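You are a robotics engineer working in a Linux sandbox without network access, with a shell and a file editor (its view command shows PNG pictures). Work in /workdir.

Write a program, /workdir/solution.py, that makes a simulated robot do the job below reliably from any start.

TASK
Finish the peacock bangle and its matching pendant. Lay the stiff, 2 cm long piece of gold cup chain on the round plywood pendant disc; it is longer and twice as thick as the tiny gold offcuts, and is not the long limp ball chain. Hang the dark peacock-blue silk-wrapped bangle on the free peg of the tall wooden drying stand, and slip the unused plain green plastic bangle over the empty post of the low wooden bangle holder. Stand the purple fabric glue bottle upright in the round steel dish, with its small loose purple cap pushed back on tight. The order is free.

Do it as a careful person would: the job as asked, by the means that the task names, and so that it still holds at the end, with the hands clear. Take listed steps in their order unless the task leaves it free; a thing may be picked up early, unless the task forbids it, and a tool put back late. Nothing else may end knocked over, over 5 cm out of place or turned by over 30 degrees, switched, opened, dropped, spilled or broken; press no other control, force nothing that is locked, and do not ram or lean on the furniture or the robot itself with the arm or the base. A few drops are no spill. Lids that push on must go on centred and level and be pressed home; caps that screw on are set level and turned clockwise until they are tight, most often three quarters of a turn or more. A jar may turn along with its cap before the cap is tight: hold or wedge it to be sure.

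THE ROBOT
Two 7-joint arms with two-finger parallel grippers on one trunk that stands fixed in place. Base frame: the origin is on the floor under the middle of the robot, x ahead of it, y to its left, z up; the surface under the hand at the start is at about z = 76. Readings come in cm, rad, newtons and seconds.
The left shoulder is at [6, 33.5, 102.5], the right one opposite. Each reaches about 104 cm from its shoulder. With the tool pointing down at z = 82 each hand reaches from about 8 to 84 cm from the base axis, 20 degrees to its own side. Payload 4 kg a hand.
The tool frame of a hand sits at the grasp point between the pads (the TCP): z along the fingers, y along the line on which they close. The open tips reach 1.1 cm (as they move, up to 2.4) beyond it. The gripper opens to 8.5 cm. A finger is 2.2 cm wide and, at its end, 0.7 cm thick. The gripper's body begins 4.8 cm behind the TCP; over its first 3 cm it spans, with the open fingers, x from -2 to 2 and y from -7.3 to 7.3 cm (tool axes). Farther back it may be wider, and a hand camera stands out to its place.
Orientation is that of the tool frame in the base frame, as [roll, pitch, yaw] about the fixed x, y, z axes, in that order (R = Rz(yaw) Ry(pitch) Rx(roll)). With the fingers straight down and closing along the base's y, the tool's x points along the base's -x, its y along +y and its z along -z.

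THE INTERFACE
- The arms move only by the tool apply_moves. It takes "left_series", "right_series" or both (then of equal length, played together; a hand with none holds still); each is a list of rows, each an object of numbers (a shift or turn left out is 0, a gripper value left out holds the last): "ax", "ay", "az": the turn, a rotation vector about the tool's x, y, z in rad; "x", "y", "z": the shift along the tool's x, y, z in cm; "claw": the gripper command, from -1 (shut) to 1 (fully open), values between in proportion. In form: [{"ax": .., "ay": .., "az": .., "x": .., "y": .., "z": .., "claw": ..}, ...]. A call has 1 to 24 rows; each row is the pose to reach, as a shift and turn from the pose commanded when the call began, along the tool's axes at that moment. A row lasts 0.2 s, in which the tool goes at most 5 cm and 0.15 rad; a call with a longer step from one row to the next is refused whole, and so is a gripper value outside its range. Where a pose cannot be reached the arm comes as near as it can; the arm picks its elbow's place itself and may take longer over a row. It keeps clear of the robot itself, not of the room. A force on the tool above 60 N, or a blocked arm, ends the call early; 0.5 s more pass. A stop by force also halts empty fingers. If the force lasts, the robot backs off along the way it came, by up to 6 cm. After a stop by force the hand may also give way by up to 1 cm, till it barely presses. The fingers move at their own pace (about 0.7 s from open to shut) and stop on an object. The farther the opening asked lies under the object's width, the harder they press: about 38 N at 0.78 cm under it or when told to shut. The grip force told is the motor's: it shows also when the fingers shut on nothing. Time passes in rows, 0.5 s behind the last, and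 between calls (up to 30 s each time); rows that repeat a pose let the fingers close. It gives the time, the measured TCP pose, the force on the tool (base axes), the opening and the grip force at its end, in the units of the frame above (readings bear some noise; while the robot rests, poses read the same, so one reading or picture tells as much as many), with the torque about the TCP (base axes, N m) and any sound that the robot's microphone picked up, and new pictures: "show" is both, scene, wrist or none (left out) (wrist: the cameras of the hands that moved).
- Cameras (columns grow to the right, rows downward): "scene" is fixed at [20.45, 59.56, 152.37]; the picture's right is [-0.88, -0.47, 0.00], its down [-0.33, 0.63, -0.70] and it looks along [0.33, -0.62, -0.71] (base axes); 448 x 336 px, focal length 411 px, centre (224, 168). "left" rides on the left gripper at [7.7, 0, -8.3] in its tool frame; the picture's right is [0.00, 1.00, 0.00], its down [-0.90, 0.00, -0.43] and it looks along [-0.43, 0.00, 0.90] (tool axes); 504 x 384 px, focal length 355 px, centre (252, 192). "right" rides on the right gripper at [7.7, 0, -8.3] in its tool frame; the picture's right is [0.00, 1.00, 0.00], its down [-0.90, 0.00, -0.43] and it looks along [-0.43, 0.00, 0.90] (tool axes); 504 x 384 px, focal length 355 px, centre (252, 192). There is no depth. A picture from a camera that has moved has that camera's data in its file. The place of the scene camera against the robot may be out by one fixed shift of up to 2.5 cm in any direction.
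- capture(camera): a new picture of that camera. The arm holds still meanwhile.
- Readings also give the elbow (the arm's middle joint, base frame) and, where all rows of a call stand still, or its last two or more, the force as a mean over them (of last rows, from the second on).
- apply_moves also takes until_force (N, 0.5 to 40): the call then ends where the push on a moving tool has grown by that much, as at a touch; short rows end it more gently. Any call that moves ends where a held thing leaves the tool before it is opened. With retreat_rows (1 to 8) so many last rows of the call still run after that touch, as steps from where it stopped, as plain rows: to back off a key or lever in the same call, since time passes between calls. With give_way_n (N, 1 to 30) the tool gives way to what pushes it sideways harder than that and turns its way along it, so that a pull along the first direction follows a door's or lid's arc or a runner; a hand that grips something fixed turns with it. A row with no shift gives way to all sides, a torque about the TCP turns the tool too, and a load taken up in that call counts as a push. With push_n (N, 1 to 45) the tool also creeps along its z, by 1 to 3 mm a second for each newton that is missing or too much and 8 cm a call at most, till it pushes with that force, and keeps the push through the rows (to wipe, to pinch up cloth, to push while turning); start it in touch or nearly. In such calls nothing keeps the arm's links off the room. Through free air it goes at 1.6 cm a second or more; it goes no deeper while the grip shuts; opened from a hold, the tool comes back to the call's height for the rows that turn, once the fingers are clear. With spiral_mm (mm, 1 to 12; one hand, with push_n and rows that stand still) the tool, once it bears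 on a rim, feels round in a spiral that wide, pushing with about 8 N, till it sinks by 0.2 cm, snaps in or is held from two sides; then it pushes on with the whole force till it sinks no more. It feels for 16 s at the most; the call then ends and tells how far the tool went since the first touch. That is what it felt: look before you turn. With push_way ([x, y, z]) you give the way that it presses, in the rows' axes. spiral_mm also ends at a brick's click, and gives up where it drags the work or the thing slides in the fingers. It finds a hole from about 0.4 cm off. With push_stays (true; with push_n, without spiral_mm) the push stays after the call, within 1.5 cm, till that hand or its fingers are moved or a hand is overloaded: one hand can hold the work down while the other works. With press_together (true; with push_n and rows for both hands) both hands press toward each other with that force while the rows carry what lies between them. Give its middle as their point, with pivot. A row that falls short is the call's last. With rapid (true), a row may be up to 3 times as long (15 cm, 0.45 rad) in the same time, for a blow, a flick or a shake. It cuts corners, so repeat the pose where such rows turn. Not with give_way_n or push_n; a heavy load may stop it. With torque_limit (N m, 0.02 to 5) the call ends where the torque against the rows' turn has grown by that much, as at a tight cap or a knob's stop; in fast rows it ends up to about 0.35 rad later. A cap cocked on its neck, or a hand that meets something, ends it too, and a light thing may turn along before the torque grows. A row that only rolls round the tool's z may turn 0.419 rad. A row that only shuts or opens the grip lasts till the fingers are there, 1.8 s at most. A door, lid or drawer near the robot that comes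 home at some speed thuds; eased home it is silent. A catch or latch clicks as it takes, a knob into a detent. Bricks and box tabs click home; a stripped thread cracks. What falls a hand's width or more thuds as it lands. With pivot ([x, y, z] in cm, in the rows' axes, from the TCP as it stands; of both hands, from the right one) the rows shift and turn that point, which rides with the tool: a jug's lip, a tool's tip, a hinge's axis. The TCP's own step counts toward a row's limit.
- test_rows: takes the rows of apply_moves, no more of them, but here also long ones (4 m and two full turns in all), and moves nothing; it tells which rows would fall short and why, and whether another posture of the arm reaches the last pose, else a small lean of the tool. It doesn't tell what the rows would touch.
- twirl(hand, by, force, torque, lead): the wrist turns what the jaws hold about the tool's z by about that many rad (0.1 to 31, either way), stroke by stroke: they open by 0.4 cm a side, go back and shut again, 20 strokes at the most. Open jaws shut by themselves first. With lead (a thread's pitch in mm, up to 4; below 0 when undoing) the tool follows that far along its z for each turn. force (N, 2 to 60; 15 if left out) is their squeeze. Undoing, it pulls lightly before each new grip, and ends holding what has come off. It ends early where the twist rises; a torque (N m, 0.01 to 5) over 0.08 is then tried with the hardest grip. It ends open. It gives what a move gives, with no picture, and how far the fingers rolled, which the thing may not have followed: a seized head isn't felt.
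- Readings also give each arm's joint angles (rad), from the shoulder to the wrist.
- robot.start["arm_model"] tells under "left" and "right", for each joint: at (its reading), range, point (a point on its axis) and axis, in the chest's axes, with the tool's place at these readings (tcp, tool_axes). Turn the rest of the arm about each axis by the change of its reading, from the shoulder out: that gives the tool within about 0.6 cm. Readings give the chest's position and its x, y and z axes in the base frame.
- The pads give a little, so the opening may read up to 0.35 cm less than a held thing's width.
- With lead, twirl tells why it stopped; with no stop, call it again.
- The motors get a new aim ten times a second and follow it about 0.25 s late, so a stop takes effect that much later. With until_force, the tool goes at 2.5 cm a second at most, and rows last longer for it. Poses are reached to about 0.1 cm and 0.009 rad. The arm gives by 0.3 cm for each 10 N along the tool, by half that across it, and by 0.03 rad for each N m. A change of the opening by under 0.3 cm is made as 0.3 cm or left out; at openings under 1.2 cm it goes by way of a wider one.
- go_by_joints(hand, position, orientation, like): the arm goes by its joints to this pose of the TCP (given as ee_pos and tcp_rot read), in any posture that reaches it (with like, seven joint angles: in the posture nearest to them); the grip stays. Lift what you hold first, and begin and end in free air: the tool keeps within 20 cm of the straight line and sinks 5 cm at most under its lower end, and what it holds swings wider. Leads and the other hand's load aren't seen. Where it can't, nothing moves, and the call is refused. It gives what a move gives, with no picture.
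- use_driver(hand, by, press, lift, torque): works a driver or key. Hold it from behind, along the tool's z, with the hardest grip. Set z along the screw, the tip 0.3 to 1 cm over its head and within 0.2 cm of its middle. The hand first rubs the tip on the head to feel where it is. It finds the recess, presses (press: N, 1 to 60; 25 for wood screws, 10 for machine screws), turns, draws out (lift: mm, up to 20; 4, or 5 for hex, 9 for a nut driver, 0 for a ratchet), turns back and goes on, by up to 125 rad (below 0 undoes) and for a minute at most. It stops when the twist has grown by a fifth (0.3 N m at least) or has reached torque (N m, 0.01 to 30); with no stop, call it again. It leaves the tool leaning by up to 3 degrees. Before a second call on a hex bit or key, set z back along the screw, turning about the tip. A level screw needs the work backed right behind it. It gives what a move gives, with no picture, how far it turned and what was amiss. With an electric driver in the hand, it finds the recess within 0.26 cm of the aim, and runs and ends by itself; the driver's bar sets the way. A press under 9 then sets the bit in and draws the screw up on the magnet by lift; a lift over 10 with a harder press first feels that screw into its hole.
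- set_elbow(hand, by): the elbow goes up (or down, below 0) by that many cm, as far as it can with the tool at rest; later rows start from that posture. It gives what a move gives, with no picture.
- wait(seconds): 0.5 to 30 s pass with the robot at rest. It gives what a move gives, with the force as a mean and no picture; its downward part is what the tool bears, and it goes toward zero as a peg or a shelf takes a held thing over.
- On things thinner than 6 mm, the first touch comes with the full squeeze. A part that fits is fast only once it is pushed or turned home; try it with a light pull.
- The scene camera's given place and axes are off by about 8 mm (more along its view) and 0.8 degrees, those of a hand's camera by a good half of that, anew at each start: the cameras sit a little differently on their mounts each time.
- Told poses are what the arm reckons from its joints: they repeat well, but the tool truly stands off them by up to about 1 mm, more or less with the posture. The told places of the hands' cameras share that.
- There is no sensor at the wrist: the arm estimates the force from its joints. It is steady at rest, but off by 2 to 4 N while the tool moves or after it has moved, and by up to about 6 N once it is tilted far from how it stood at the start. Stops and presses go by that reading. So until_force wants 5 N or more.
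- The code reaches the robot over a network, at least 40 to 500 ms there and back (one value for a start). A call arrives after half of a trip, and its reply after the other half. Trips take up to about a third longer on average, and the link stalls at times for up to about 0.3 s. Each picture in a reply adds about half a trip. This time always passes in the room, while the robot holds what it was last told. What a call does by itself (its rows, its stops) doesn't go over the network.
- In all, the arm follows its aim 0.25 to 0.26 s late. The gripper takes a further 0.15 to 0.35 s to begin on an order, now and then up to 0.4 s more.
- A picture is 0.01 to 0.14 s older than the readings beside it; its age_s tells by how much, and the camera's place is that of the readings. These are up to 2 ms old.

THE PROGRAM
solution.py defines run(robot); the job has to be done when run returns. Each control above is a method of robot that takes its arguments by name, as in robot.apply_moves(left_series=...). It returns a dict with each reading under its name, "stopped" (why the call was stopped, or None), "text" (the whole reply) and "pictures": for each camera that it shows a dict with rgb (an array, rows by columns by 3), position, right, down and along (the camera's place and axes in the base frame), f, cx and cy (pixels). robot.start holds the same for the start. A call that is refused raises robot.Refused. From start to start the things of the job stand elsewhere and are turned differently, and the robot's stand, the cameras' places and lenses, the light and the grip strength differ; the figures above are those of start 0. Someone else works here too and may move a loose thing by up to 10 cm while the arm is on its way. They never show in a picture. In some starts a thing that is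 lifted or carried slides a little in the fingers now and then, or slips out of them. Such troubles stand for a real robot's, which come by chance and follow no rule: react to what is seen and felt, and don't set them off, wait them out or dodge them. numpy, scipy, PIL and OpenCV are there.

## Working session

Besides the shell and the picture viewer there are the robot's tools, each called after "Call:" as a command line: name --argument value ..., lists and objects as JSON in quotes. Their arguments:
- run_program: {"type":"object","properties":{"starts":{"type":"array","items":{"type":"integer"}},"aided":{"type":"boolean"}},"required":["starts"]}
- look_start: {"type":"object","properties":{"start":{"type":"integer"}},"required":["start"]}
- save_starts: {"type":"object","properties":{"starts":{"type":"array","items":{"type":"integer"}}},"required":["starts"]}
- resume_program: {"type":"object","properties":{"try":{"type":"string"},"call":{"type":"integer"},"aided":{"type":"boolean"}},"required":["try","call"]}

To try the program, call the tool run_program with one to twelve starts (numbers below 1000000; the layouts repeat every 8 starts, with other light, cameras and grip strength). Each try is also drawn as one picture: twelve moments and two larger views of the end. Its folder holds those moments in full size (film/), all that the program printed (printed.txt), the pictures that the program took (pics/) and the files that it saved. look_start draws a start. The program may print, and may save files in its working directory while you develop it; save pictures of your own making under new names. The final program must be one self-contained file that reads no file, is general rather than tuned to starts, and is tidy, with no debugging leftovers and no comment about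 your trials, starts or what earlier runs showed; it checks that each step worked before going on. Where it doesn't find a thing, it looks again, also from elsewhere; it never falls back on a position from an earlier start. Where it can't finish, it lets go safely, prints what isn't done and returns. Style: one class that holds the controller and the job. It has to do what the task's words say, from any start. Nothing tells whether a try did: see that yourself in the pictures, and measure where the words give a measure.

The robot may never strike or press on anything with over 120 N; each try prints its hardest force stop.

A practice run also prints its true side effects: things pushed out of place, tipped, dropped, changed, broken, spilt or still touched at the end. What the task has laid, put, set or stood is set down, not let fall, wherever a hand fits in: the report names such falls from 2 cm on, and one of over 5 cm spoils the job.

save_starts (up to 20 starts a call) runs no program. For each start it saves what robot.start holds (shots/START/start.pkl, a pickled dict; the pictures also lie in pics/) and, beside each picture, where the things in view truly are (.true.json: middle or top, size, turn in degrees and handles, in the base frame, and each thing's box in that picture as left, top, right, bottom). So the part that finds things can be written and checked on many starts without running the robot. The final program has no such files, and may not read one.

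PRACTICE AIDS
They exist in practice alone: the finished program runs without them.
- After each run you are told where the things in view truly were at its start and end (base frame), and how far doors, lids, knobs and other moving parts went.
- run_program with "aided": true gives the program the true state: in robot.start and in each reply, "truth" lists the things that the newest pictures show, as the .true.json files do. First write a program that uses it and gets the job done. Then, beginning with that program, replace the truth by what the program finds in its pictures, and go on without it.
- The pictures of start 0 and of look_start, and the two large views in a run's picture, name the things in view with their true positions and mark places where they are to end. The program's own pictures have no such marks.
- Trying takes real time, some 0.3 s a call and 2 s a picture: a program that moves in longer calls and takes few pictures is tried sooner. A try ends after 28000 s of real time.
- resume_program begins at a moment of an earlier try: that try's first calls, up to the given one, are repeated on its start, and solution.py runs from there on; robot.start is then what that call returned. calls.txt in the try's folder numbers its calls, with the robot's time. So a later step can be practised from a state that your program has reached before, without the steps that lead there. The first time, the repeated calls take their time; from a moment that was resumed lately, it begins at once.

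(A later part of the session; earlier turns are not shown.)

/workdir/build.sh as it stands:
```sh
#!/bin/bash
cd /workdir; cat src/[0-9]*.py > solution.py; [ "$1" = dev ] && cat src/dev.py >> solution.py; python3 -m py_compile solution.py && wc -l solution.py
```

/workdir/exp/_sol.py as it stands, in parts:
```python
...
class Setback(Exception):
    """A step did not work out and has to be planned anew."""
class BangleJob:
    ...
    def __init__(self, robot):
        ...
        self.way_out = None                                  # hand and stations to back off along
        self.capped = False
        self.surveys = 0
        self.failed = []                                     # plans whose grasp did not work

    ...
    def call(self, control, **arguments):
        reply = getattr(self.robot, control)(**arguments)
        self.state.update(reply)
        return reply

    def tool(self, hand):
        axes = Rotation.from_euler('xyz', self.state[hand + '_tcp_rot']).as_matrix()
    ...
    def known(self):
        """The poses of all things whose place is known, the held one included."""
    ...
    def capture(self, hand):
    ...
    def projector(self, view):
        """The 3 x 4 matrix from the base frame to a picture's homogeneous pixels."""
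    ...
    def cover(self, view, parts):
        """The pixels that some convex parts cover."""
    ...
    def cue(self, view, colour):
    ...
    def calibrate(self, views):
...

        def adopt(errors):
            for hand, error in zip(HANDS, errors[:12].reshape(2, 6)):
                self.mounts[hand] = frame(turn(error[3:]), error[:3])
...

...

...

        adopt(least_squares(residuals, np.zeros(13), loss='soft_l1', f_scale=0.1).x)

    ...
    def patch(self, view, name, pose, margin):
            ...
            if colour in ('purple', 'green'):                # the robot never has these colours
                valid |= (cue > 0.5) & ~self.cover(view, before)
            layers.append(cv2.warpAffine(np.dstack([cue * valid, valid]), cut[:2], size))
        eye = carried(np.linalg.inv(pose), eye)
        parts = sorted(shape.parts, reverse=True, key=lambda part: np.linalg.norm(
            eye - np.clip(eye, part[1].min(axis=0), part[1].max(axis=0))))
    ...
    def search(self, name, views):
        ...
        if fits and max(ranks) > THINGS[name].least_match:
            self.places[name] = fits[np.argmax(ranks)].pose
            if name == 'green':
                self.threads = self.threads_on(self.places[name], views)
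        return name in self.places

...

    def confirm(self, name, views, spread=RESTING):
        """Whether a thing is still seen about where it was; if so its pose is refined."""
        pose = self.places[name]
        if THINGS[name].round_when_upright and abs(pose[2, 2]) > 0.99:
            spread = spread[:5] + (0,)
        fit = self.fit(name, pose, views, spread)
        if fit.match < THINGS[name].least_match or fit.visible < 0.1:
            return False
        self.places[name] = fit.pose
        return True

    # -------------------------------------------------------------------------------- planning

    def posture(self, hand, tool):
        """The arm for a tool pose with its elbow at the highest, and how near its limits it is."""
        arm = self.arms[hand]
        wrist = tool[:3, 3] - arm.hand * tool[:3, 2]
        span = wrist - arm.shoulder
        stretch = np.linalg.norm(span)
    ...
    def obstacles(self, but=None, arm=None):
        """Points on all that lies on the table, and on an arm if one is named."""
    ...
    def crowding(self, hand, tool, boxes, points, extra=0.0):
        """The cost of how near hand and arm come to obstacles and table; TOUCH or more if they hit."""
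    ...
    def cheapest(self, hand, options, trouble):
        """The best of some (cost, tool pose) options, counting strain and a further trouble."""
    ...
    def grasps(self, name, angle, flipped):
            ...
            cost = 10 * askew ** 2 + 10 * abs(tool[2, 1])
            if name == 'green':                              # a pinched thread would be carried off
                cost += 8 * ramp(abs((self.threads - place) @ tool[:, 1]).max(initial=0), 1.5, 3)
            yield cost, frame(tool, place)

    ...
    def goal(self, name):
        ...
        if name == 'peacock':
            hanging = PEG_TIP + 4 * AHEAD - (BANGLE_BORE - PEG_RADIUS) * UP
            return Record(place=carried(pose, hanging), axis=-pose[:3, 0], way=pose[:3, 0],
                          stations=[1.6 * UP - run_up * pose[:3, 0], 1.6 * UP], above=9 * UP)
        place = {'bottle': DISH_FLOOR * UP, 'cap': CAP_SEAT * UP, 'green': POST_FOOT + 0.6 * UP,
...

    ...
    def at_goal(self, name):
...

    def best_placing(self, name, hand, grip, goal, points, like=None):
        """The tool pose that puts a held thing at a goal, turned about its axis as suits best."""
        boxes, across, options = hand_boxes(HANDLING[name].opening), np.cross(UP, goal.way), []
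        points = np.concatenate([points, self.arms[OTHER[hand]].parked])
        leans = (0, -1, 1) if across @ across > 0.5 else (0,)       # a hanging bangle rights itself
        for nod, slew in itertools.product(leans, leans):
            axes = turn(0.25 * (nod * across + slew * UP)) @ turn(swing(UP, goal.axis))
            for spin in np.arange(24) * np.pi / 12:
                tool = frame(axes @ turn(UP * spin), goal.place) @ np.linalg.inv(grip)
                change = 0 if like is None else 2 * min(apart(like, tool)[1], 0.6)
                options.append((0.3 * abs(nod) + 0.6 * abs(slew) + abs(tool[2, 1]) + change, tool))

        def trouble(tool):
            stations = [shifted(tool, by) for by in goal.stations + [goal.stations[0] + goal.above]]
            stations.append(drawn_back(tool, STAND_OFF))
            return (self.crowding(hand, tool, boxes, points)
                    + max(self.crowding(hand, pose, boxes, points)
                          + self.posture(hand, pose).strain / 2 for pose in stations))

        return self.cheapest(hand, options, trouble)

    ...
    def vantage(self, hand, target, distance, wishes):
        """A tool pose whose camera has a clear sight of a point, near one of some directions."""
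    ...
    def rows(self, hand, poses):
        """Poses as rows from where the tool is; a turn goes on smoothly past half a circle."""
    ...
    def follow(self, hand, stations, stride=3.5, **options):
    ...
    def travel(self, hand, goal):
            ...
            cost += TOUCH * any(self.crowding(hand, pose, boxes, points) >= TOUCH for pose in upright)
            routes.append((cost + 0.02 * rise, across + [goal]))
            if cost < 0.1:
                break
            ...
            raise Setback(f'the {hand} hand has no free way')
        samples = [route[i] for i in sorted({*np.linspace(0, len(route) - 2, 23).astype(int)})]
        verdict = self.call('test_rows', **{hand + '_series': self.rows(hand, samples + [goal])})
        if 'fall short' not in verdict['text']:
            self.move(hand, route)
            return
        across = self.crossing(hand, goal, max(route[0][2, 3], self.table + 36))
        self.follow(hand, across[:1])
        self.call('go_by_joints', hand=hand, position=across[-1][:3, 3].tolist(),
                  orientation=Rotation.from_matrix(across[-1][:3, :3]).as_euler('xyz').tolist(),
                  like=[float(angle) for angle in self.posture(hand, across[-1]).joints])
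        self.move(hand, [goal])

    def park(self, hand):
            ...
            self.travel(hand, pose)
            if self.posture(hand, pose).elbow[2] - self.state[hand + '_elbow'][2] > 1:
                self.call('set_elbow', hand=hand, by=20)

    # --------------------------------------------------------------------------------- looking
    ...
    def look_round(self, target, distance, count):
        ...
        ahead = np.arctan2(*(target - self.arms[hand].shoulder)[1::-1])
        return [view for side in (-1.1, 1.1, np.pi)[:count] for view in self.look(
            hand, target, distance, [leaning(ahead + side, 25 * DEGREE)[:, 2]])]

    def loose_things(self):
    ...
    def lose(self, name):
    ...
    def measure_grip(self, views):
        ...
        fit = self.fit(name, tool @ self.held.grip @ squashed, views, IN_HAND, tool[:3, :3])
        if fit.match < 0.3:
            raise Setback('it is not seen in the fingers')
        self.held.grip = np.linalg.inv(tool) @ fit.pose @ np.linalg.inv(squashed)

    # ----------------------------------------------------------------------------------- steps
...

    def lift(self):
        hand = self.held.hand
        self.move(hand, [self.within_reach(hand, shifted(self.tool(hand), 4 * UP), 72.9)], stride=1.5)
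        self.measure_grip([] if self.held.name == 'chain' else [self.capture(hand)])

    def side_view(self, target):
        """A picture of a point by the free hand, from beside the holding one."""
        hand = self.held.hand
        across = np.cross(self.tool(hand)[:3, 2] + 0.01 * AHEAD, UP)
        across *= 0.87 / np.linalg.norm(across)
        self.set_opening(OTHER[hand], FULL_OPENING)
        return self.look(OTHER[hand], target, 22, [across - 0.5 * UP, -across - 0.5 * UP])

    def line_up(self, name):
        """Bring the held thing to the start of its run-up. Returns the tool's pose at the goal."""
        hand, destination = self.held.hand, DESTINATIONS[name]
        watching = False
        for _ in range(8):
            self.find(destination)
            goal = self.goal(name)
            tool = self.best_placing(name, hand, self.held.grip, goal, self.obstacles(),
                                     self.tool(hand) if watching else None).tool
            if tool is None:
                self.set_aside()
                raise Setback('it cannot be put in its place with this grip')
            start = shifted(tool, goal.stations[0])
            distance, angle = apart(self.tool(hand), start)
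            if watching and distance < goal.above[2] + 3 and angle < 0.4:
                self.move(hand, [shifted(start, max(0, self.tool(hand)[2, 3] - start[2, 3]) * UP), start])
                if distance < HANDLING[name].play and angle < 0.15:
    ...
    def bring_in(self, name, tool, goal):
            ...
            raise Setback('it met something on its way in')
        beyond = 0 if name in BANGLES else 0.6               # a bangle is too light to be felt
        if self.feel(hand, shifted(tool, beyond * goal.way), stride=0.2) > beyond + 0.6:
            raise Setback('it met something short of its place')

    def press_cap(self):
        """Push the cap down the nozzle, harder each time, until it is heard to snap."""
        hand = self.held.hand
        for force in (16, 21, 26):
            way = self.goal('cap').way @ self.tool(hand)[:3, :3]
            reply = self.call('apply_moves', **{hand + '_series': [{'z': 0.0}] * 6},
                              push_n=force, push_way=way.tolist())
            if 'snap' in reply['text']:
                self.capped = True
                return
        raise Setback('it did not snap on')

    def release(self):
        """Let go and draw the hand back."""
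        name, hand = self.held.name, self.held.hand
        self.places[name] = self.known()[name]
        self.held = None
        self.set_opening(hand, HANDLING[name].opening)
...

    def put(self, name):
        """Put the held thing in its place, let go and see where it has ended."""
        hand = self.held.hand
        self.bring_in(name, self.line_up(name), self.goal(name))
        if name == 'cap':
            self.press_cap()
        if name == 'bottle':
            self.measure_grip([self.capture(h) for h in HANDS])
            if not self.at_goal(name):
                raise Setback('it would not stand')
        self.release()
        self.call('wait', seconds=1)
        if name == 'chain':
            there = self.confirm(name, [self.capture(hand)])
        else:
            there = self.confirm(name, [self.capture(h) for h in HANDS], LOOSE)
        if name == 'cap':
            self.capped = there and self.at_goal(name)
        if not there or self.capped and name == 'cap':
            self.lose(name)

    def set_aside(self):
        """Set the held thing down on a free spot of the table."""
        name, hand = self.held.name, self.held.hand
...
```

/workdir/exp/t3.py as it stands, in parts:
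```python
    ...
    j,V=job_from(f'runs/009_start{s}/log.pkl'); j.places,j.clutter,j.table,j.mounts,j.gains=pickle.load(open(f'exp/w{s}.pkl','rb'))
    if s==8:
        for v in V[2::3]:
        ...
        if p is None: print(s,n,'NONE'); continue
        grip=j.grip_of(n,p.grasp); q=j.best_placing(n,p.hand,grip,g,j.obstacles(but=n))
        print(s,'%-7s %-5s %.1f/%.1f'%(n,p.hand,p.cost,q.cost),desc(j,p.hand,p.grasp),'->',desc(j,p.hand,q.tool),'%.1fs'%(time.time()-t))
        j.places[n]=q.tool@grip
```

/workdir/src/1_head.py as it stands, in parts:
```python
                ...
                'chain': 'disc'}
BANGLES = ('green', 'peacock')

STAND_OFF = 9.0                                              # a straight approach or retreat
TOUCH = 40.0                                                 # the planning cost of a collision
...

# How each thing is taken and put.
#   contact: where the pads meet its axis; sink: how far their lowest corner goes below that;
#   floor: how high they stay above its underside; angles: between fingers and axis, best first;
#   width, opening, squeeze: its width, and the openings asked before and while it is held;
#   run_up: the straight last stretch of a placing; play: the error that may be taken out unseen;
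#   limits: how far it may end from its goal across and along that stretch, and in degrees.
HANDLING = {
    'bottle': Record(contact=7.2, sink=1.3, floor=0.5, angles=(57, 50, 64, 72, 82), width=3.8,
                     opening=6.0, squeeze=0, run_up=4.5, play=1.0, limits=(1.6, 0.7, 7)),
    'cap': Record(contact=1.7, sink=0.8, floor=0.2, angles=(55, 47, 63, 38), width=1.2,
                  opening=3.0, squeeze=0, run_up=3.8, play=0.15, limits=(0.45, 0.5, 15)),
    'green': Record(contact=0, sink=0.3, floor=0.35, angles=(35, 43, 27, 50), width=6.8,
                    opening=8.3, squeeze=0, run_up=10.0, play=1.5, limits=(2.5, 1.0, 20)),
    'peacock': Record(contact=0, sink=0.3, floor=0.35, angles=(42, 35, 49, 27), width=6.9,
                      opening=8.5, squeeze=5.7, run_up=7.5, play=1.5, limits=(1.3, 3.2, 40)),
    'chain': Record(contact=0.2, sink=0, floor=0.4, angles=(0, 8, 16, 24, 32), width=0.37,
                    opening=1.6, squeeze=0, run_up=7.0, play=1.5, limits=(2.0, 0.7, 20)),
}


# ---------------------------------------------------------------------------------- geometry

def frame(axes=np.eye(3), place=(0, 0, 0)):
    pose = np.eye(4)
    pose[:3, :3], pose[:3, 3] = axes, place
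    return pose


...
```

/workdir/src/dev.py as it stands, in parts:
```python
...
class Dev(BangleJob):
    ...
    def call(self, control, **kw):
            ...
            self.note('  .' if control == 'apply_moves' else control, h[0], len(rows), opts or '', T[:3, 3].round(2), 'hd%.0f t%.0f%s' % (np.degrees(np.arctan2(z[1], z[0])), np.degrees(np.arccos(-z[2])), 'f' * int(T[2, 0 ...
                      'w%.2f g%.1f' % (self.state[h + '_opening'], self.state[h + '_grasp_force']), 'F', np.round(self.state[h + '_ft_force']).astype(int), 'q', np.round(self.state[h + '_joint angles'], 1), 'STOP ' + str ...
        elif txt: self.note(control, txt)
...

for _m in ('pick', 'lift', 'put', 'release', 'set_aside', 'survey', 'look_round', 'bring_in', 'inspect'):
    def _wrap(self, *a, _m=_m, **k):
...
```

View /workdir/view/a.png

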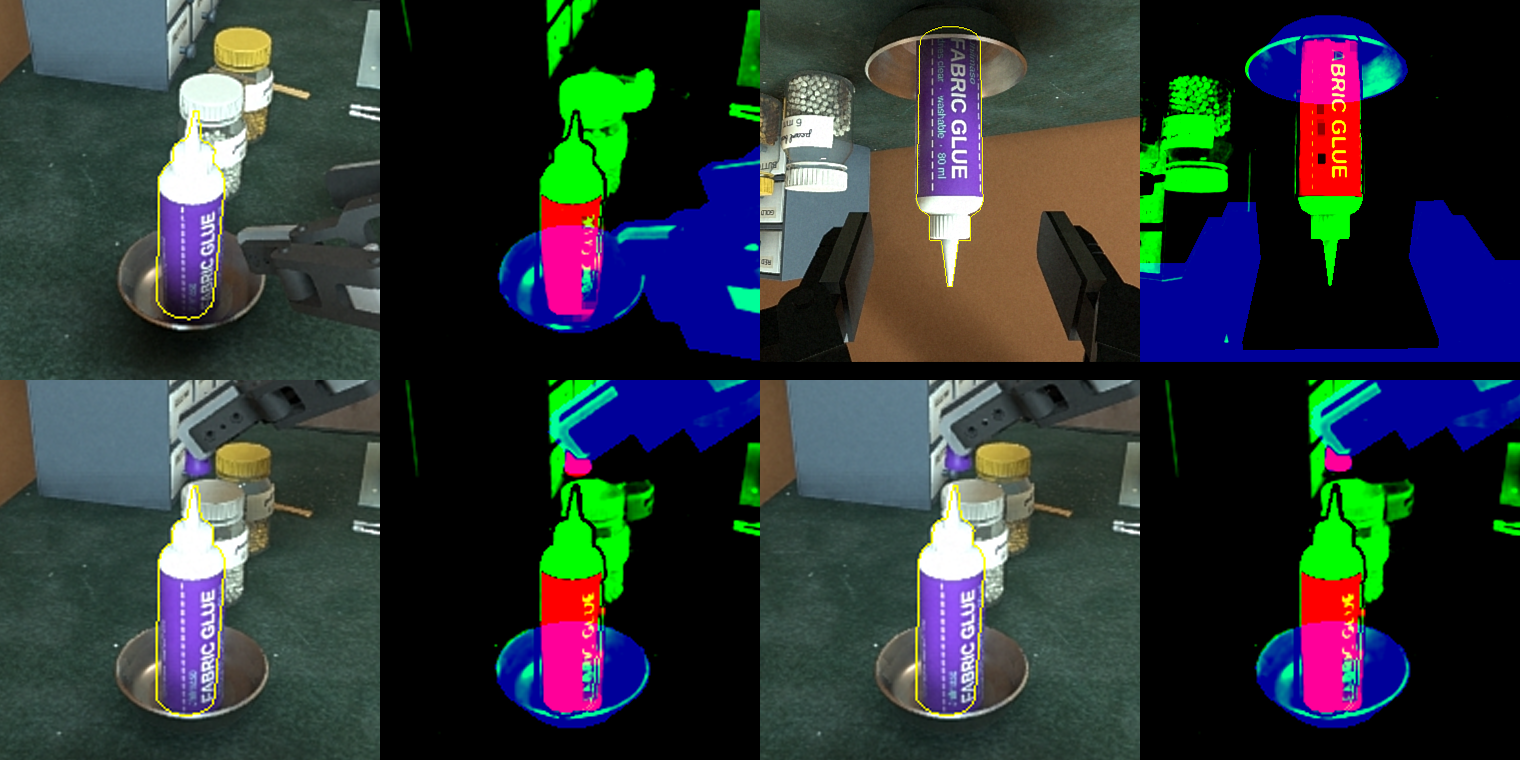

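```bash
cd /workdir; grep -B1 set_elbow runs/011_start8/log.txt | cut -c1-150 | head -9; python3 - <<'EOF'
import sys; sys.path.insert(0,'tools')
from ed import *
# ---- vision
rep("""                valid |= (cue > 0.5) & ~self.cover(view, before)
""","""                valid |= (cue > 0.5) & ~self.cover(view, before)
            if (name, colour) == ('bottle', 'purple'):       # its label has white lettering
                valid &= self.cue(view, 'white') <= cue + 0.2
""")
rep("""            self.places[name] = fits[np.argmax(ranks)].pose
""","""            self.adopt(name, fits[np.argmax(ranks)].pose)
""")
method('confirm','''
    def confirm(self, name, views, spread=RESTING):
        """Whether a thing is still seen about where it was; if so its pose is refined."""
        pose = self.places[name]
        if THINGS[name].round_when_upright and abs(pose[2, 2]) > 0.99:
            spread = spread[:5] + (0,)
        fit = self.fit(name, pose, views, spread)
        if fit.match < THINGS[name].least_match or fit.visible < 0.1:
            return False
        self.adopt(name, fit.pose)
        return True

    def adopt(self, name, pose):
        self.places[name] = pose
        if name == 'bottle' and self.at_goal(name):          # the dish's floor is level
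            x, y, _ = carried(pose, THINGS[name].middle)
            self.places[name] = frame(UPRIGHT, [x, y, self.goal(name).place[2]])
''')
rep("        def adopt(errors):","        def apply(errors):")
rep("            adopt(errors)\n","            apply(errors)\n")
rep("        adopt(least_squares(","        apply(least_squares(")
rep("""                self.threads = self.threads_on(self.places[name], views)
""","""                self.threads = self.threads_on(self.places[name], views, 0.06)
""")
method('threads_on','''
    def threads_on(self, bangle, views, contrast):
        """The places where something pale lies across the top of the green bangle."""
        angles = np.arange(240) * np.pi / 120
        top = carried(bangle, revolved([(BANGLE_BORE + 0.1, 0.55 * np.sign(bangle[2, 2]))], angles))
        spikes = []
        for view in views:
            seen = carried(self.projector(view), top)
            pixels = (seen[:, 1::-1] / seen[:, 2:]).T
            image = cv2.GaussianBlur(view.rgb, (0, 0), 0.6) + 10.0
            pale = map_coordinates(np.log(image[..., 0] / image[..., 1]), pixels, order=1)
            hidden = map_coordinates(self.hidden(view), pixels, order=0, cval=1)
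            spikes.append(np.ma.array(pale - median_filter(pale, 21, mode='wrap'), mask=hidden))
        return top[np.ma.median(np.ma.array(spikes), axis=0).filled(0) > contrast]
''')
# ---- planning
rep("angles=(35, 43, 27, 50)","angles=(27, 35, 43, 50)")
rep("angles=(42, 35, 49, 27)","angles=(50, 43, 56, 35)")
rep("""            if name == 'green':                              # a pinched thread would be carried off
                cost += 8 * ramp(abs((self.threads - place) @ tool[:, 1]).max(initial=0), 1.5, 3)
""","""            if name == 'green' and len(self.threads):        # these are tipped off under the hand
                side = self.threads.mean(axis=0) - pose[:3, 3]
                cost += 3 * (np.linalg.norm(side[:2]) + side @ turn(UP * spin)[:, 0] @ axes.T)
""".replace("side @ turn(UP * spin)[:, 0] @ axes.T","side @ axes @ turn(UP * spin)[:, 0]"))
rep("""            hanging = PEG_TIP + 4 * AHEAD - (BANGLE_BORE - PEG_RADIUS) * UP
""","""            hanging = PEG_TIP + 4 * AHEAD - (BANGLE_BORE - PEG_RADIUS - 0.4) * UP
""")
rep("stations=[1.6 * UP - run_up * pose[:3, 0], 1.6 * UP], above","stations=[1.4 * UP - run_up * pose[:3, 0], 1.4 * UP], above")
method('best_placing','''
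    def best_placing(self, name, hand, grip, goal, points, like=None):
        """The tool pose that puts a held thing at a goal, turned about its axis as suits best."""
        boxes, options = hand_boxes(HANDLING[name].opening), []
        points = np.concatenate([points, self.arms[OTHER[hand]].parked])
        for nod, spin in itertools.product(HANDLING[name].nods, np.arange(24) * np.pi / 12):
            axes = turn(swing(UP, goal.axis)) @ turn(UP * spin) @ turn(LEFT * nod * DEGREE)
            tool = frame(axes, goal.place) @ np.linalg.inv(grip)
            change = 0 if like is None else 2 * min(apart(like, tool)[1], 0.6)
            options.append((abs(nod) / 40 + 4 * abs(tool[2, 1]) + change, tool))

        def trouble(tool):
            shifts = goal.stations + [goal.stations[0] + goal.above]
            stations = [shifted(tool, by) for by in shifts] + [drawn_back(tool, STAND_OFF)]
            return (self.crowding(hand, tool, boxes, points)
                    + max(self.crowding(hand, pose, boxes, points)
                          + self.posture(hand, pose).strain / 2 for pose in stations))

        return self.cheapest(hand, options, trouble)
''')
s=open('src/1_head.py').read()
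a=s.index('# How each thing is taken'); b=s.index('# ------------',a)
s=s[:a]+'''# How each thing is taken and put.
#   contact: where the pads meet its axis; sink: how far their lowest corner goes below that;
#   floor: how high they stay above its underside; angles: between fingers and axis, best first;
#   width, opening, squeeze: its width, and the openings asked before and while it is held;
#   nods: the tilts at which it may be let go, as it rights itself from them;
#   run_up: the straight last stretch of a placing; play: the error that may be taken out unseen;
#   limits: how far it may end from its goal across and along that stretch, and in degrees.
HANDLING = {
    'bottle': Record(contact=7.2, sink=1.3, floor=0.5, angles=(57, 50, 64, 72, 82),
                     width=3.8, opening=6.0, squeeze=0, nods=(0,),
                     run_up=4.5, play=1.0, limits=(1.6, 0.7, 7)),
    'cap': Record(contact=1.7, sink=0.8, floor=0.2, angles=(55, 47, 63, 38),
                  width=1.2, opening=3.0, squeeze=0, nods=(0,),
                  run_up=3.8, play=0.15, limits=(0.45, 0.5, 15)),
    'green': Record(contact=0, sink=0.3, floor=0.35, angles=(27, 35, 43, 50),
                    width=6.8, opening=8.3, squeeze=0, nods=(0, -6, 6, -12, 12),
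                    run_up=10.0, play=1.5, limits=(2.3, 1.0, 25)),
    'peacock': Record(contact=0, sink=0.3, floor=0.35, angles=(50, 43, 56, 35),
                      width=6.9, opening=8.5, squeeze=5.7, nods=(0, -10, 10, -20, 20),
                      run_up=7.5, play=1.5, limits=(1.5, 3.2, 40)),
    'chain': Record(contact=0.2, sink=0, floor=0.4, angles=(0, 8, 16, 24, 32),
                    width=0.37, opening=1.6, squeeze=0, nods=(0,),
                    run_up=7.0, play=1.5, limits=(1.8, 0.7, 20)),
}


'''+s[b:]
open('src/1_head.py','w').write(s)
# ---- moving
rep("""            routes.append((cost + 0.02 * rise, across + [goal]))
""","""            cost += 3 * any(np.isinf(self.posture(hand, pose).strain) for pose in across)
            routes.append((cost + 0.02 * rise, across))
""")
rep("""        samples = [route[i] for i in sorted({*np.linspace(0, len(route) - 2, 23).astype(int)})]
        verdict = self.call('test_rows', **{hand + '_series': self.rows(hand, samples + [goal])})
        if 'fall short' not in verdict['text']:
            self.move(hand, route)
            return
        across = self.crossing(hand, goal, max(route[0][2, 3], self.table + 36))
        self.follow(hand, across[:1])
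        self.call('go_by_joints', hand=hand, position=across[-1][:3, 3].tolist(),
                  orientation=Rotation.from_matrix(across[-1][:3, :3]).as_euler('xyz').tolist(),
                  like=[float(angle) for angle in self.posture(hand, across[-1]).joints])
        self.move(hand, [goal])
""","""        samples = [route[i] for i in sorted({*np.linspace(0, len(route) - 1, 23).astype(int)})]
        verdict = self.call('test_rows', **{hand + '_series': self.rows(hand, samples + [goal])})
        if 'fall short' in verdict['text']:
            first, *_, last = self.crossing(hand, goal, max(route[0][2, 3], self.table + 36))
            self.follow(hand, [first])
            self.call('go_by_joints', hand=hand, position=last[:3, 3].tolist(),
                      orientation=Rotation.from_matrix(last[:3, :3]).as_euler('xyz').tolist(),
                      like=[float(angle) for angle in self.posture(hand, last).joints])
        else:
            self.move(hand, route)
        self.raise_elbow(hand)
        if apart(self.tool(hand), goal)[0] > 0.3:
            self.move(hand, [goal])

    def raise_elbow(self, hand):
        \"\"\"Bring an elbow that has sagged back to where the plans assume it.\"\"\"
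        sag = self.posture(hand, self.tool(hand)).elbow[2] - self.state[hand + '_elbow'][2]
        if sag > 3:
            self.call('set_elbow', hand=hand, by=float(sag))
""")
rep("""            if self.posture(hand, pose).elbow[2] - self.state[hand + '_elbow'][2] > 1:
                self.call('set_elbow', hand=hand, by=20)
""","")
rep("""        self.state.update(reply)
        return reply
""","""        self.state.update(reply)
        self.snaps += 'heard: snap' in reply['text']
        return reply
""")
rep("""        self.capped = False
""","""        self.snaps = 0                                       # how often a snap has been heard
        self.capped = False
""")
# ---- job
method('press_cap','''
    def press_cap(self):
        """Push the cap down the nozzle bit by bit, keeping it in line, until it has snapped on."""
        hand, way, snaps = self.held.hand, self.goal('cap').way, self.snaps
        start, pushed, drift = self.tool(hand)[:3, 3], np.zeros(3), np.zeros(3)
        for _ in range(14):
            step = 0.2 * way - drift + (drift @ way) * way
            self.follow(hand, [shifted(self.tool(hand), step)])
            pushed, drift = pushed + step, self.tool(hand)[:3, 3] - start
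            force = -way @ self.state[hand + '_ft_force']
            if force > (15 if self.snaps > snaps else 25):
                break
        self.follow(hand, [shifted(self.tool(hand), drift - pushed)])       # the wrist unbends
        self.capped = self.snaps > snaps
        if not self.capped:
            raise Setback('it did not snap on')
''')
method('lift','''
    def lift(self):
        name, hand = self.held.name, self.held.hand
        if name == 'green' and len(self.threads):
            self.shed_threads()
        self.move(hand, [self.within_reach(hand, shifted(self.tool(hand), 4 * UP), 72.9)], stride=1.5)
        self.measure_grip([] if name == 'chain' else [self.capture(hand)])

    def shed_threads(self):
        """Tip the bangle just over its place, so that the threads on it slide off and stay there."""
        hand, spot = self.held.hand, self.threads.mean(axis=0)
        level, points = self.tool(hand), self.obstacles()
        outward = (spot - self.known()['green'][:3, 3]) * [1, 1, 0]
        hinge = np.cross(UP, outward / np.linalg.norm(outward))
        stations = []
        for angle in np.arange(0, 66, 13) * DEGREE:
            rotation = turn(hinge * angle)
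            tipped = frame(rotation, spot - rotation @ spot + 1.5 * UP) @ level
            tool = self.cheapest(hand, [(rise, shifted(tipped, rise * UP)) for rise in range(5)],
                                 lambda pose: self.crowding(hand, pose, hand_boxes(7), points)).tool
            if tool is None:
                break
            stations.append(tool)
        if stations:
            self.move(hand, stations, stride=1)
            self.call('wait', seconds=2)
            self.capture(hand)
            self.move(hand, stations[::-1], stride=1)
''')
method('line_up','''
    def eyes(self, name):
        """Pictures of the held thing; where it takes care, the free hand watches too."""
        hands = HANDS if name in WATCHED else [self.held.hand]
        return [self.capture(hand) for hand in hands]

    def line_up(self, name):
        """Bring the held thing to the start of its run-up. Returns the tool's pose at the goal."""
        hand, destination = self.held.hand, DESTINATIONS[name]
        in_sight = False
        for _ in range(8):
            self.find(destination)
            goal = self.goal(name)
            tool = self.best_placing(name, hand, self.held.grip, goal, self.obstacles(),
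                                     self.tool(hand) if in_sight else None).tool
            if tool is None:
                self.set_aside()
                raise Setback('it cannot be put in its place with this grip')
            start = shifted(tool, goal.stations[0])
            distance, angle = apart(self.tool(hand), start)
            if in_sight and distance < goal.above[2] + 3 and angle < 0.4:
                over = shifted(start, max(0, self.tool(hand)[2, 3] - start[2, 3]) * UP)
                self.move(hand, [over, start])
                if distance < HANDLING[name].play and angle < 0.15:
                    return tool
            else:
                self.park(OTHER[hand])
                self.travel(hand, shifted(start, goal.above))
                if name in WATCHED:
                    self.watch(carried(self.known()[name], THINGS[name].middle) + goal.way)
            views = self.eyes(name)
            self.measure_grip(views)
            in_sight = self.confirm(destination, views)
            if not in_sight:
                self.lose(destination)
        raise Setback('it could not be lined up')
''')
method('side_view','''
    def watch(self, target):
        """Bring the free hand to where it sees a point from beside the holding one."""
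        hand = OTHER[self.held.hand]
        across = np.cross(self.tool(self.held.hand)[:3, 2] + 0.01 * AHEAD, UP)
        across *= 0.87 / np.linalg.norm(across)
        self.set_opening(hand, FULL_OPENING)
        self.face(hand, target, 22, [across - 0.5 * UP, -across - 0.5 * UP])
''')
method('look','''
    def face(self, hand, target, distance, wishes):
        """Point a hand's camera at a target, if it can get there. Returns whether it did."""
        tool = self.vantage(hand, target, distance, wishes)
        try:
            if tool is not None:
                self.travel(hand, tool)
        except self.robot.Refused:
            return False
        return tool is not None
''')
rep("""        return [view for side in (-1.1, 1.1, np.pi)[:count] for view in self.look(
            hand, target, distance, [leaning(ahead + side, 25 * DEGREE)[:, 2]])]
""","""        return [self.capture(hand) for side in (-1.1, 1.1, np.pi)[:count]
                if self.face(hand, target, distance, [leaning(ahead + side, 25 * DEGREE)[:, 2]])]
""")
rep("""BANGLES = ('green', 'peacock')
""","""BANGLES = ('green', 'peacock')
WATCHED = ('bottle', 'cap')                                  # the free hand watches these being put
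""")
rep("""        beyond = 0 if name in BANGLES else 0.6               # a bangle is too light to be felt
        if self.feel(hand, shifted(tool, beyond * goal.way), stride=0.2) > beyond + 0.6:
            raise Setback('it met something short of its place')
""","""        beyond = 0 if name in BANGLES else 0.6               # a bangle gives way and is not felt
        if self.feel(hand, shifted(tool, beyond * goal.way), stride=0.2) > 1.2:
            raise Setback('it met something short of its place')
""")
method('is_gone','''
    def is_gone(self, name, views, visible=0.6):
        """Whether some views show a thing's place well, but not the thing."""
        fit = self.fit(name, self.places[name], views, RESTING)
        return fit.visible > visible and fit.match < THINGS[name].least_match
''')
method('put','''
    def put(self, name):
        """Put the held thing in its place, let go and see where it has ended."""
        hand, destination = self.held.hand, DESTINATIONS[name]
        self.bring_in(name, self.line_up(name), self.goal(name))
        views = self.eyes(name)
        if not self.confirm(destination, views) and self.is_gone(destination, views, 0.15):
            self.lose(destination)
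            raise Setback(f'the {THINGS[destination].title} has gone')
        self.measure_grip(views)
        if name == 'cap':
            self.press_cap()
        elif not self.at_goal(name):
            raise Setback('it is not over its place')
        self.release()
        self.call('wait', seconds=1)
        views = [self.capture(h) for h in (HANDS if name in WATCHED else [hand])]
        there = self.confirm(name, views, RESTING if name == 'chain' else LOOSE)
        if name == 'cap':
            self.capped = there and self.at_goal(name)
        if not there or self.capped and name == 'cap':
            self.lose(name)
''')
rep("""        if fit.match < 0.3:
            raise Setback('it is not seen in the fingers')
        self.held.grip = np.linalg.inv(tool) @ fit.pose @ np.linalg.inv(squashed)
""","""        if fit.match > 0.3:
            self.held.grip = np.linalg.inv(tool) @ fit.pose @ np.linalg.inv(squashed)
""")
rep("'q', np.round(self.state[h + '_joint angles'], 1),","'q', np.round(self.state[h + '_joint angles'], 1), 'e%.0f' % self.state[h + '_elbow'][2],")
rep("'bring_in', 'inspect')","'bring_in', 'inspect', 'shed_threads', 'press_cap')")
EOF
sed -i 's/^        j.places\[n\]=q.tool@grip/        j.places[n]=q.tool@grip/; s/^    if s==8:/    j.threads=j.threads_on(j.places["green"],V,.06)\n    if 0:/' exp/t3.py; python3 exp/t3.py 8 4 5 14 2>&1 | cut -c1-200
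```

```text
492   878   . l 4  [ 41.97  55.96 112.07] hd30 t20 w8.53 g0.2 F [2 1 0] q [ 1.3 -0.5  1.3  1.7 -2.5 -1.3  2.6]  
493   880 set_elbow l 0  [ 42.03  56.06 112.1 ] hd30 t20 w8.53 g0.0 F [1 1 1] q [ 1.  -0.1  1.5  1.7 -3.  -1.1  3.1]  left hand out of reach, approach
8 bottle  right 1.8/1.7 p[68. -5. 79.] hd    4 tilt 33 cam up yz -0.00 q[ 0.9  0.3 -1.3] d53 -> p[ 90. -20.  84.] hd  -30 tilt 57 cam dn yz 0.00 q[1.2 0.8 1.4] d67 0.5s
8 cap     right 0.5/0.1 p[51. -4. 79.] hd    3 tilt 55 cam up yz 0.00 q[-0.9 -0.9  0. ] d35 -> p[ 90. -21.  92.] hd   15 tilt 55 cam up yz 0.00 q[-1.5  0.1  1.6] d60 0.8s
8 green   right 0.9/0.3 p[ 74. -10.  78.] hd  -14 tilt 35 cam up yz 0.00 q[ 0.9  0.5 -1.5] d58 -> p[47. 26. 80.] hd   60 tilt 47 cam up yz 0.00 q[ 0.3 -0.3 -0.2] d50 4.5s
8 peacock right 2.4/1.2 p[75.  9. 79.] hd   76 tilt 43 cam dn yz 0.00 q[-0.9  0.8 -1.6] d67 -> p[ 48. -36.  91.] hd   -1 tilt 27 cam up yz 0.01 q[-0.1  0.2  0.2] d32 1.6s
8 chain   left  0.2/0.2 p[39. -6. 79.] hd    0 tilt  0 cam dn yz 0.00 q[ 0.   0.8 -0.1] d52 -> p[39. 14. 79.] hd    0 tilt  0 cam dn yz 0.00 q[ 0.   0.5 -0. ] d39 1.7s
4 bottle  left  0.9/0.0 p[63.  0. 79.] hd    4 tilt 33 cam dn yz 0.00 q[1.  0.5 1.5] d53 -> p[ 80. -12.  84.] hd  -30 tilt 57 cam up yz 0.00 q[-0.2 -0.1  0.2] d61 1.1s
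4 cap     left  0.5/0.0 p[47.  2. 79.] hd  -75 tilt 55 cam up yz 0.00 q[ 1.1 -0.9 -0.1] d35 -> p[ 80. -12.  92.] hd  -30 tilt 55 cam up yz 0.00 q[ 0.4  0.1 -0.4] d62 1.0s
4 green   right 1.0/0.3 p[69. -5. 78.] hd  -13 tilt 35 cam up yz 0.00 q[ 1.   0.5 -1.7] d55 -> p[42. 30. 80.] hd   60 tilt 47 cam up yz 0.00 q[-0.  -0.3  0. ] d51 5.6s
4 peacock left  2.9/2.0 p[69. 15. 78.] hd  -15 tilt 56 cam up yz 0.00 q[-0.1 -0.8  0. ] d41 -> p[ 43. -31.  91.] hd   -1 tilt 24 cam dn yz -0.01 q[0.4 1.3 1.9] d70 4.0s
4 chain   left  0.4/0.2 p[67.  6. 79.] hd    0 tilt  0 cam dn yz 0.00 q[ 0.   1.2 -1.3] d67 -> p[42.  9. 79.] hd    0 tilt  0 cam dn yz 0.00 q[ 0.   0.6 -0.1] d45 1.3s
5 bottle  right 1.9/0.0 p[73.  5. 79.] hd    4 tilt 33 cam dn yz 0.00 q[0.6 0.6 2.1] d63 -> p[92. -9. 84.] hd   15 tilt 57 cam up yz 0.00 q[-0.3 -0.1  0.3] d64 0.4s
5 cap     right 0.1/0.0 p[56.  5. 79.] hd   45 tilt 55 cam up yz 0.00 q[ 0.2 -0.8 -0. ] d39 -> p[92. -9. 92.] hd   15 tilt 55 cam up yz 0.00 q[ 0.2  0.1 -0.2] d64 0.8s
5 green   right 1.0/0.3 p[79. -0. 78.] hd  -14 tilt 35 cam up yz 0.00 q[ 0.7  0.8 -1.3] d67 -> p[52. 36. 80.] hd   60 tilt 47 cam up yz 0.00 q[-1.4  0.1  1.4] d61 3.9s
5 peacock left  0.9/0.9 p[79. 20. 78.] hd  -17 tilt 50 cam up yz 0.00 q[ 0.4 -0.4 -0.2] d51 -> p[ 53. -26.  91.] hd    0 tilt 40 cam dn yz 0.00 q[0.7 1.  1.7] d66 0.7s
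5 chain   left  0.4/0.1 p[76. 30. 79.] hd    6 tilt  8 cam up yz 0.00 q[ 0.   1.  -0.2] d67 -> p[50. 22. 79.] hd   -0 tilt  8 cam up yz 0.00 q[ 0.1  0.4 -0.4] d42 0.6s
14 bottle  right 2.0/1.8 p[73. -5. 79.] hd    4 tilt 33 cam up yz -0.00 q[ 0.7  0.4 -1. ] d58 -> p[ 91. -23.  84.] hd   45 tilt 57 cam dn yz 0.00 q[-1.2  0.8 -1.4] d68 0.4s
14 cap     right 0.5/0.1 p[56. -4. 79.] hd   -1 tilt 55 cam up yz 0.00 q[-1.  -0.9  0.2] d39 -> p[ 91. -22.  92.] hd   -0 tilt 55 cam up yz 0.00 q[ 1.3  0.2 -1.4] d61 0.7s
14 green   right 1.0/0.4 p[ 78. -10.  78.] hd  -30 tilt 35 cam up yz 0.00 q[ 0.7  0.8 -1.5] d66 -> p[52. 26. 80.] hd   45 tilt 47 cam up yz 0.00 q[-0.6 -0.2  0.4] d53 3.2s
14 peacock left  2.3/1.9 p[80. 10. 79.] hd  -30 tilt 43 cam up yz 0.00 q[-1.6  0.2  1.8] d57 -> p[ 52. -35.  91.] hd  -14 tilt 49 cam dn yz -0.27 q[0.9 0.9 1.4] d68 0.6s
14 chain   right 0.2/0.2 p[48. -6. 79.] hd    0 tilt  0 cam dn yz 0.00 q[-0.   0.7  0.2] d51 -> p[54.  7. 79.] hd    0 tilt  0 cam dn yz 0.00 q[-0.   1.1  0.1] d63 1.2s
```

```bash
cd /workdir; ./build.sh dev
```

```text
1470 solution.py
```

Call:
run_program --starts '[9,10,12]'

```text
start 9: the program ran to its end; ended at 1033 s after 614 calls; force stops 0; side effects: none; picture: runs/013_start9/film.png
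truly, at the start (base frame, cm): gold cup chain middle [68.7, 22.1, 76.2], turned 163.0 degrees; plywood pendant disc middle [45.3, 21.4, 76.1], turned -78.0 degrees; peacock silk bangle middle [75.1, 19.2, 76.6], turned -90.0 degrees; drying peg top [50.0, -25.5, 92.7], turned -90.0 degrees; plastic bangle middle [73.6, -0.4, 76.6], turned -90.0 degrees; front bangle post top [47.4, 36.0, 77.4], turned -90.0 degrees; fabric glue bottle middle [68.2, 5.3, 77.9], turned 94.0 degrees; steel dish middle [87.7, -12.9, 77.6], turned 57.0 degrees; beaded silk bangle middle [48.2, -14.5, 89.7], turned -90.0 degrees; beaded silk bangle middle [50.6, -14.5, 89.7], turned -90.0 degrees; beaded silk bangle middle [53.0, -14.5, 89.7], turned -90.0 degrees; drying stand middle [51.0, -20.0, 84.7], turned -90.0 degrees; glue cap middle [52.0, 6.0, 77.5], turned -90.0 degrees; plastic bangle middle [56.5, 36.1, 82.9], turned -18.0 degrees; plastic bangle middle [56.7, 35.9, 81.7], turned -36.0 degrees; tweezer leg middle [67.3, -14.9, 76.4], turned to -0.0 degrees (shut 0.0, open 5.0)
truly, at the end (base frame, cm): plywood pendant disc middle [45.3, 21.3, 76.1], turned -78.0 degrees; peacock silk bangle middle [49.4, -25.5, 89.7], turned 93.0 degrees; drying peg top [50.0, -25.5, 92.7], turned -90.0 degrees; plastic bangle middle [47.4, 35.9, 78.0], turned -16.0 degrees; front bangle post top [47.4, 36.0, 77.4], turned -90.0 degrees; fabric glue bottle middle [84.2, -14.1, 84.0], turned -148.0 degrees; steel dish middle [85.4, -13.5, 77.6], turned 56.0 degrees; plastic bangle middle [56.4, 36.1, 82.9], turned -18.0 degrees; plastic bangle middle [56.6, 35.8, 81.7], turned -36.0 degrees; plastic bangle middle [56.5, 36.1, 80.5], turned -54.0 degrees; plastic bangle middle [56.4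, 35.8, 79.3], turned -72.0 degrees; bangle holder middle [52.0, 36.0, 80.6], turned -90.0 degrees; plastic bangle middle [56.6, 36.0, 78.1], turned -90.0 degrees; silk strand middle [63.7, 50.1, 76.1]
truly, parts that move: tweezer leg turns from 0 (shut) to 5 (open) degrees: -0 at the start, -0 to -0 on the way, -0 at the end; red stone drawer slides from 0 (shut) to 105 (open) mm: 0 at the start, 0 to 0 on the way, 0 at the end; gold trim drawer slides from 0 (shut) to 105 (open) mm: 0 at the start, 0 to 0 on the way, 0 at the end
glue cap: it met something short of its place
glue cap: it met something short of its place
glue cap: it met something short of its place
glue cap: it met something short of its place
glue cap: it met something short of its place
glue cap: it met something short of its place
glue cap: it met something short of its place
glue cap: it met something short of its place
glue cap: it met something short of its place
glue cap: it met something short of its place
glue cap: it met something short of its place
glue cap: it met something short of its place
The job is done.

start 10: the program ran to its end; ended at 419 s after 251 calls; force stops 0; side effects: thread wisp was pushed out of place; picture: runs/013_start10/film.png
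truly, at the start (base frame, cm): gold cup chain middle [47.8, -2.8, 76.2], turned 99.0 degrees; plywood pendant disc middle [45.4, 12.5, 76.1], turned -112.0 degrees; peacock silk bangle middle [80.1, 14.2, 76.6], turned -90.0 degrees; drying peg top [55.0, -30.5, 92.7], turned -90.0 degrees; plastic bangle middle [78.5, -5.4, 76.6], turned -90.0 degrees; front bangle post top [52.4, 31.0, 77.4], turned -90.0 degrees; fabric glue bottle middle [73.2, 0.3, 77.9], turned 94.0 degrees; steel dish middle [96.0, -11.2, 77.6], turned 163.0 degrees; beaded silk bangle middle [53.2, -19.5, 89.7], turned -90.0 degrees; beaded silk bangle middle [55.6, -19.5, 89.7], turned -90.0 degrees; beaded silk bangle middle [58.0, -19.5, 89.7], turned -90.0 degrees; drying stand middle [56.0, -25.0, 84.7], turned -90.0 degrees; plastic bangle middle [61.5, 31.1, 82.9], turned -18.0 degrees; plastic bangle middle [61.7, 30.8, 81.7], turned -36.0 degrees; plastic bangle middle [61.6, 31.0, 80.5], turned -54.0 degrees; glue cap middle [57.0, 1.0, 77.5], turned -90.0 degrees
truly, at the end (base frame, cm): gold cup chain middle [45.4, 12.5, 76.5], turned 150.0 degrees; plywood pendant disc middle [45.4, 12.5, 76.1], turned -112.0 degrees; peacock silk bangle middle [53.9, -30.5, 89.7], turned 89.0 degrees; drying peg top [55.0, -30.5, 92.7], turned -90.0 degrees; plastic bangle middle [52.2, 31.0, 78.0], turned -15.0 degrees; front bangle post top [52.3, 31.0, 77.4], turned -90.0 degrees; fabric glue bottle middle [95.9, -10.9, 84.0], turned -90.0 degrees; steel dish middle [96.0, -11.2, 77.6], turned 163.0 degrees; plastic bangle middle [61.4, 31.0, 82.8], turned -18.0 degrees; plastic bangle middle [61.6, 30.8, 81.6], turned -36.0 degrees; beaded silk bangle middle [53.2, -19.5, 89.7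], turned -90.0 degrees; plastic bangle middle [61.5, 31.0, 80.4], turned -54.0 degrees; beaded silk bangle middle [55.6, -19.5, 89.7], turned -90.0 degrees
truly, parts that move: tweezer leg turns from 0 (shut) to 5 (open) degrees: -0 at the start, -0 to -0 on the way, -0 at the end
glue bottle: it has moved
The job is done.

start 12: the program ran to its end; ended at 842 s after 528 calls; force stops 0; side effects: bangle peacock was dropped, not set down; glue bottle/cap was dropped, not set down; picture: runs/013_start12/film.png
truly, at the start (base frame, cm): gold cup chain middle [66.4, 5.7, 76.2], turned 51.0 degrees; plywood pendant disc middle [42.3, 8.9, 76.1], turned -38.0 degrees; peacock silk bangle middle [70.1, 14.2, 76.6], turned -90.0 degrees; drying peg top [45.0, -30.5, 92.7], turned -90.0 degrees; plastic bangle middle [68.6, -5.4, 76.6], turned -90.0 degrees; front bangle post top [42.4, 31.0, 77.4], turned -90.0 degrees; fabric glue bottle middle [63.2, 0.3, 77.9], turned 94.0 degrees; steel dish middle [81.4, -12.5, 77.6], turned -84.0 degrees; beaded silk bangle middle [43.2, -19.5, 89.7], turned -90.0 degrees; beaded silk bangle middle [45.6, -19.5, 89.7], turned -90.0 degrees; beaded silk bangle middle [48.0, -19.5, 89.7], turned -90.0 degrees; drying stand middle [46.0, -25.0, 84.7], turned -90.0 degrees; glue cap middle [47.0, 1.0, 77.5], turned -90.0 degrees; plastic bangle middle [51.5, 31.1, 82.9], turned -18.0 degrees; tweezers middle [63.5, -19.4, 76.4], turned -2.0 degrees; tweezer leg middle [62.3, -19.9, 76.4], turned to -0.0 degrees (shut 0.0, open 5.0)
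truly, at the end (base frame, cm): plywood pendant disc middle [42.2, 8.7, 76.1], turned -38.0 degrees; peacock silk bangle middle [45.8, -30.5, 89.7], turned -104.0 degrees; drying peg top [45.0, -30.5, 92.7], turned -90.0 degrees; plastic bangle middle [42.1, 31.0, 78.0], turned -18.0 degrees; front bangle post top [42.4, 31.0, 77.4], turned -90.0 degrees; fabric glue bottle middle [81.5, -12.9, 84.0], turned -135.0 degrees; steel dish middle [81.4, -12.5, 77.6], turned -84.0 degrees; plastic bangle middle [51.4, 31.0, 82.9], turned -18.0 degrees; plastic bangle middle [51.6, 30.8, 81.7], turned -36.0 degrees; silk strand middle [58.6, 45.1, 76.1]; plastic bangle middle [51.5, 31.0, 80.5], turned -54.0 degrees; plastic bangle middle [51.4, 30.8, 79.3], turned -72.0 degrees; beaded silk bangle middle [43.2, -19.5, 89.7], turned -90.0 degrees; beaded silk bangle middle [45.6, -19.5, 89.7], turned -90.0 degrees; bangle holder middle [46.9, 31.0, 80.6], turned -90.0 degrees; plastic bangle middle [51.5, 31.0, 78.1], turned -90.0 degrees
truly, parts that move: tweezer leg turns from 0 (shut) to 5 (open) degrees: -0 at the start, -0 to -0 on the way, -0 at the end; lamp shade turns from -35 (shut) to 35 (open) degrees: -0.3 at the start, -0.3 to -0.3 on the way, -0.3 at the end; red stone drawer slides from 0 (shut) to 105 (open) mm: 0 at the start, 0 to 0 on the way, 0 at the end; gold trim drawer slides from 0 (shut) to 105 (open) mm: 0 at the start, 0 to 0 on the way, 0 at the end; glue gun trigger turns from 0 (shut) to 22 (open) degrees: -0 at the start, -0 to -0 on the way, -0 at the end
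glue bottle: it has moved
glue cap: it cannot be put in its place with this grip
glue cap: the fingers did not close on it
glue cap: the right hand was stopped: stopped in row 21 (right hand): the held thing left the tool; the commanded pose is now the measured one
glue cap: no hand can get at it
glue cap: no hand can get at it
peacock bangle: the left hand was stopped: stopped in row 11 (left hand): the held thing left the tool; the commanded pose is now the measured one
glue cap: no hand can get at it
glue cap: no hand can get at it
glue cap: no hand can get at it
glue cap: no hand can get at it
glue cap: no hand can get at it
glue cap: no hand can get at it
glue cap: no hand can get at it
glue cap: no hand can get at it
glue cap: no hand can get at it
glue cap: no hand can get at it
Not done: glue cap
```

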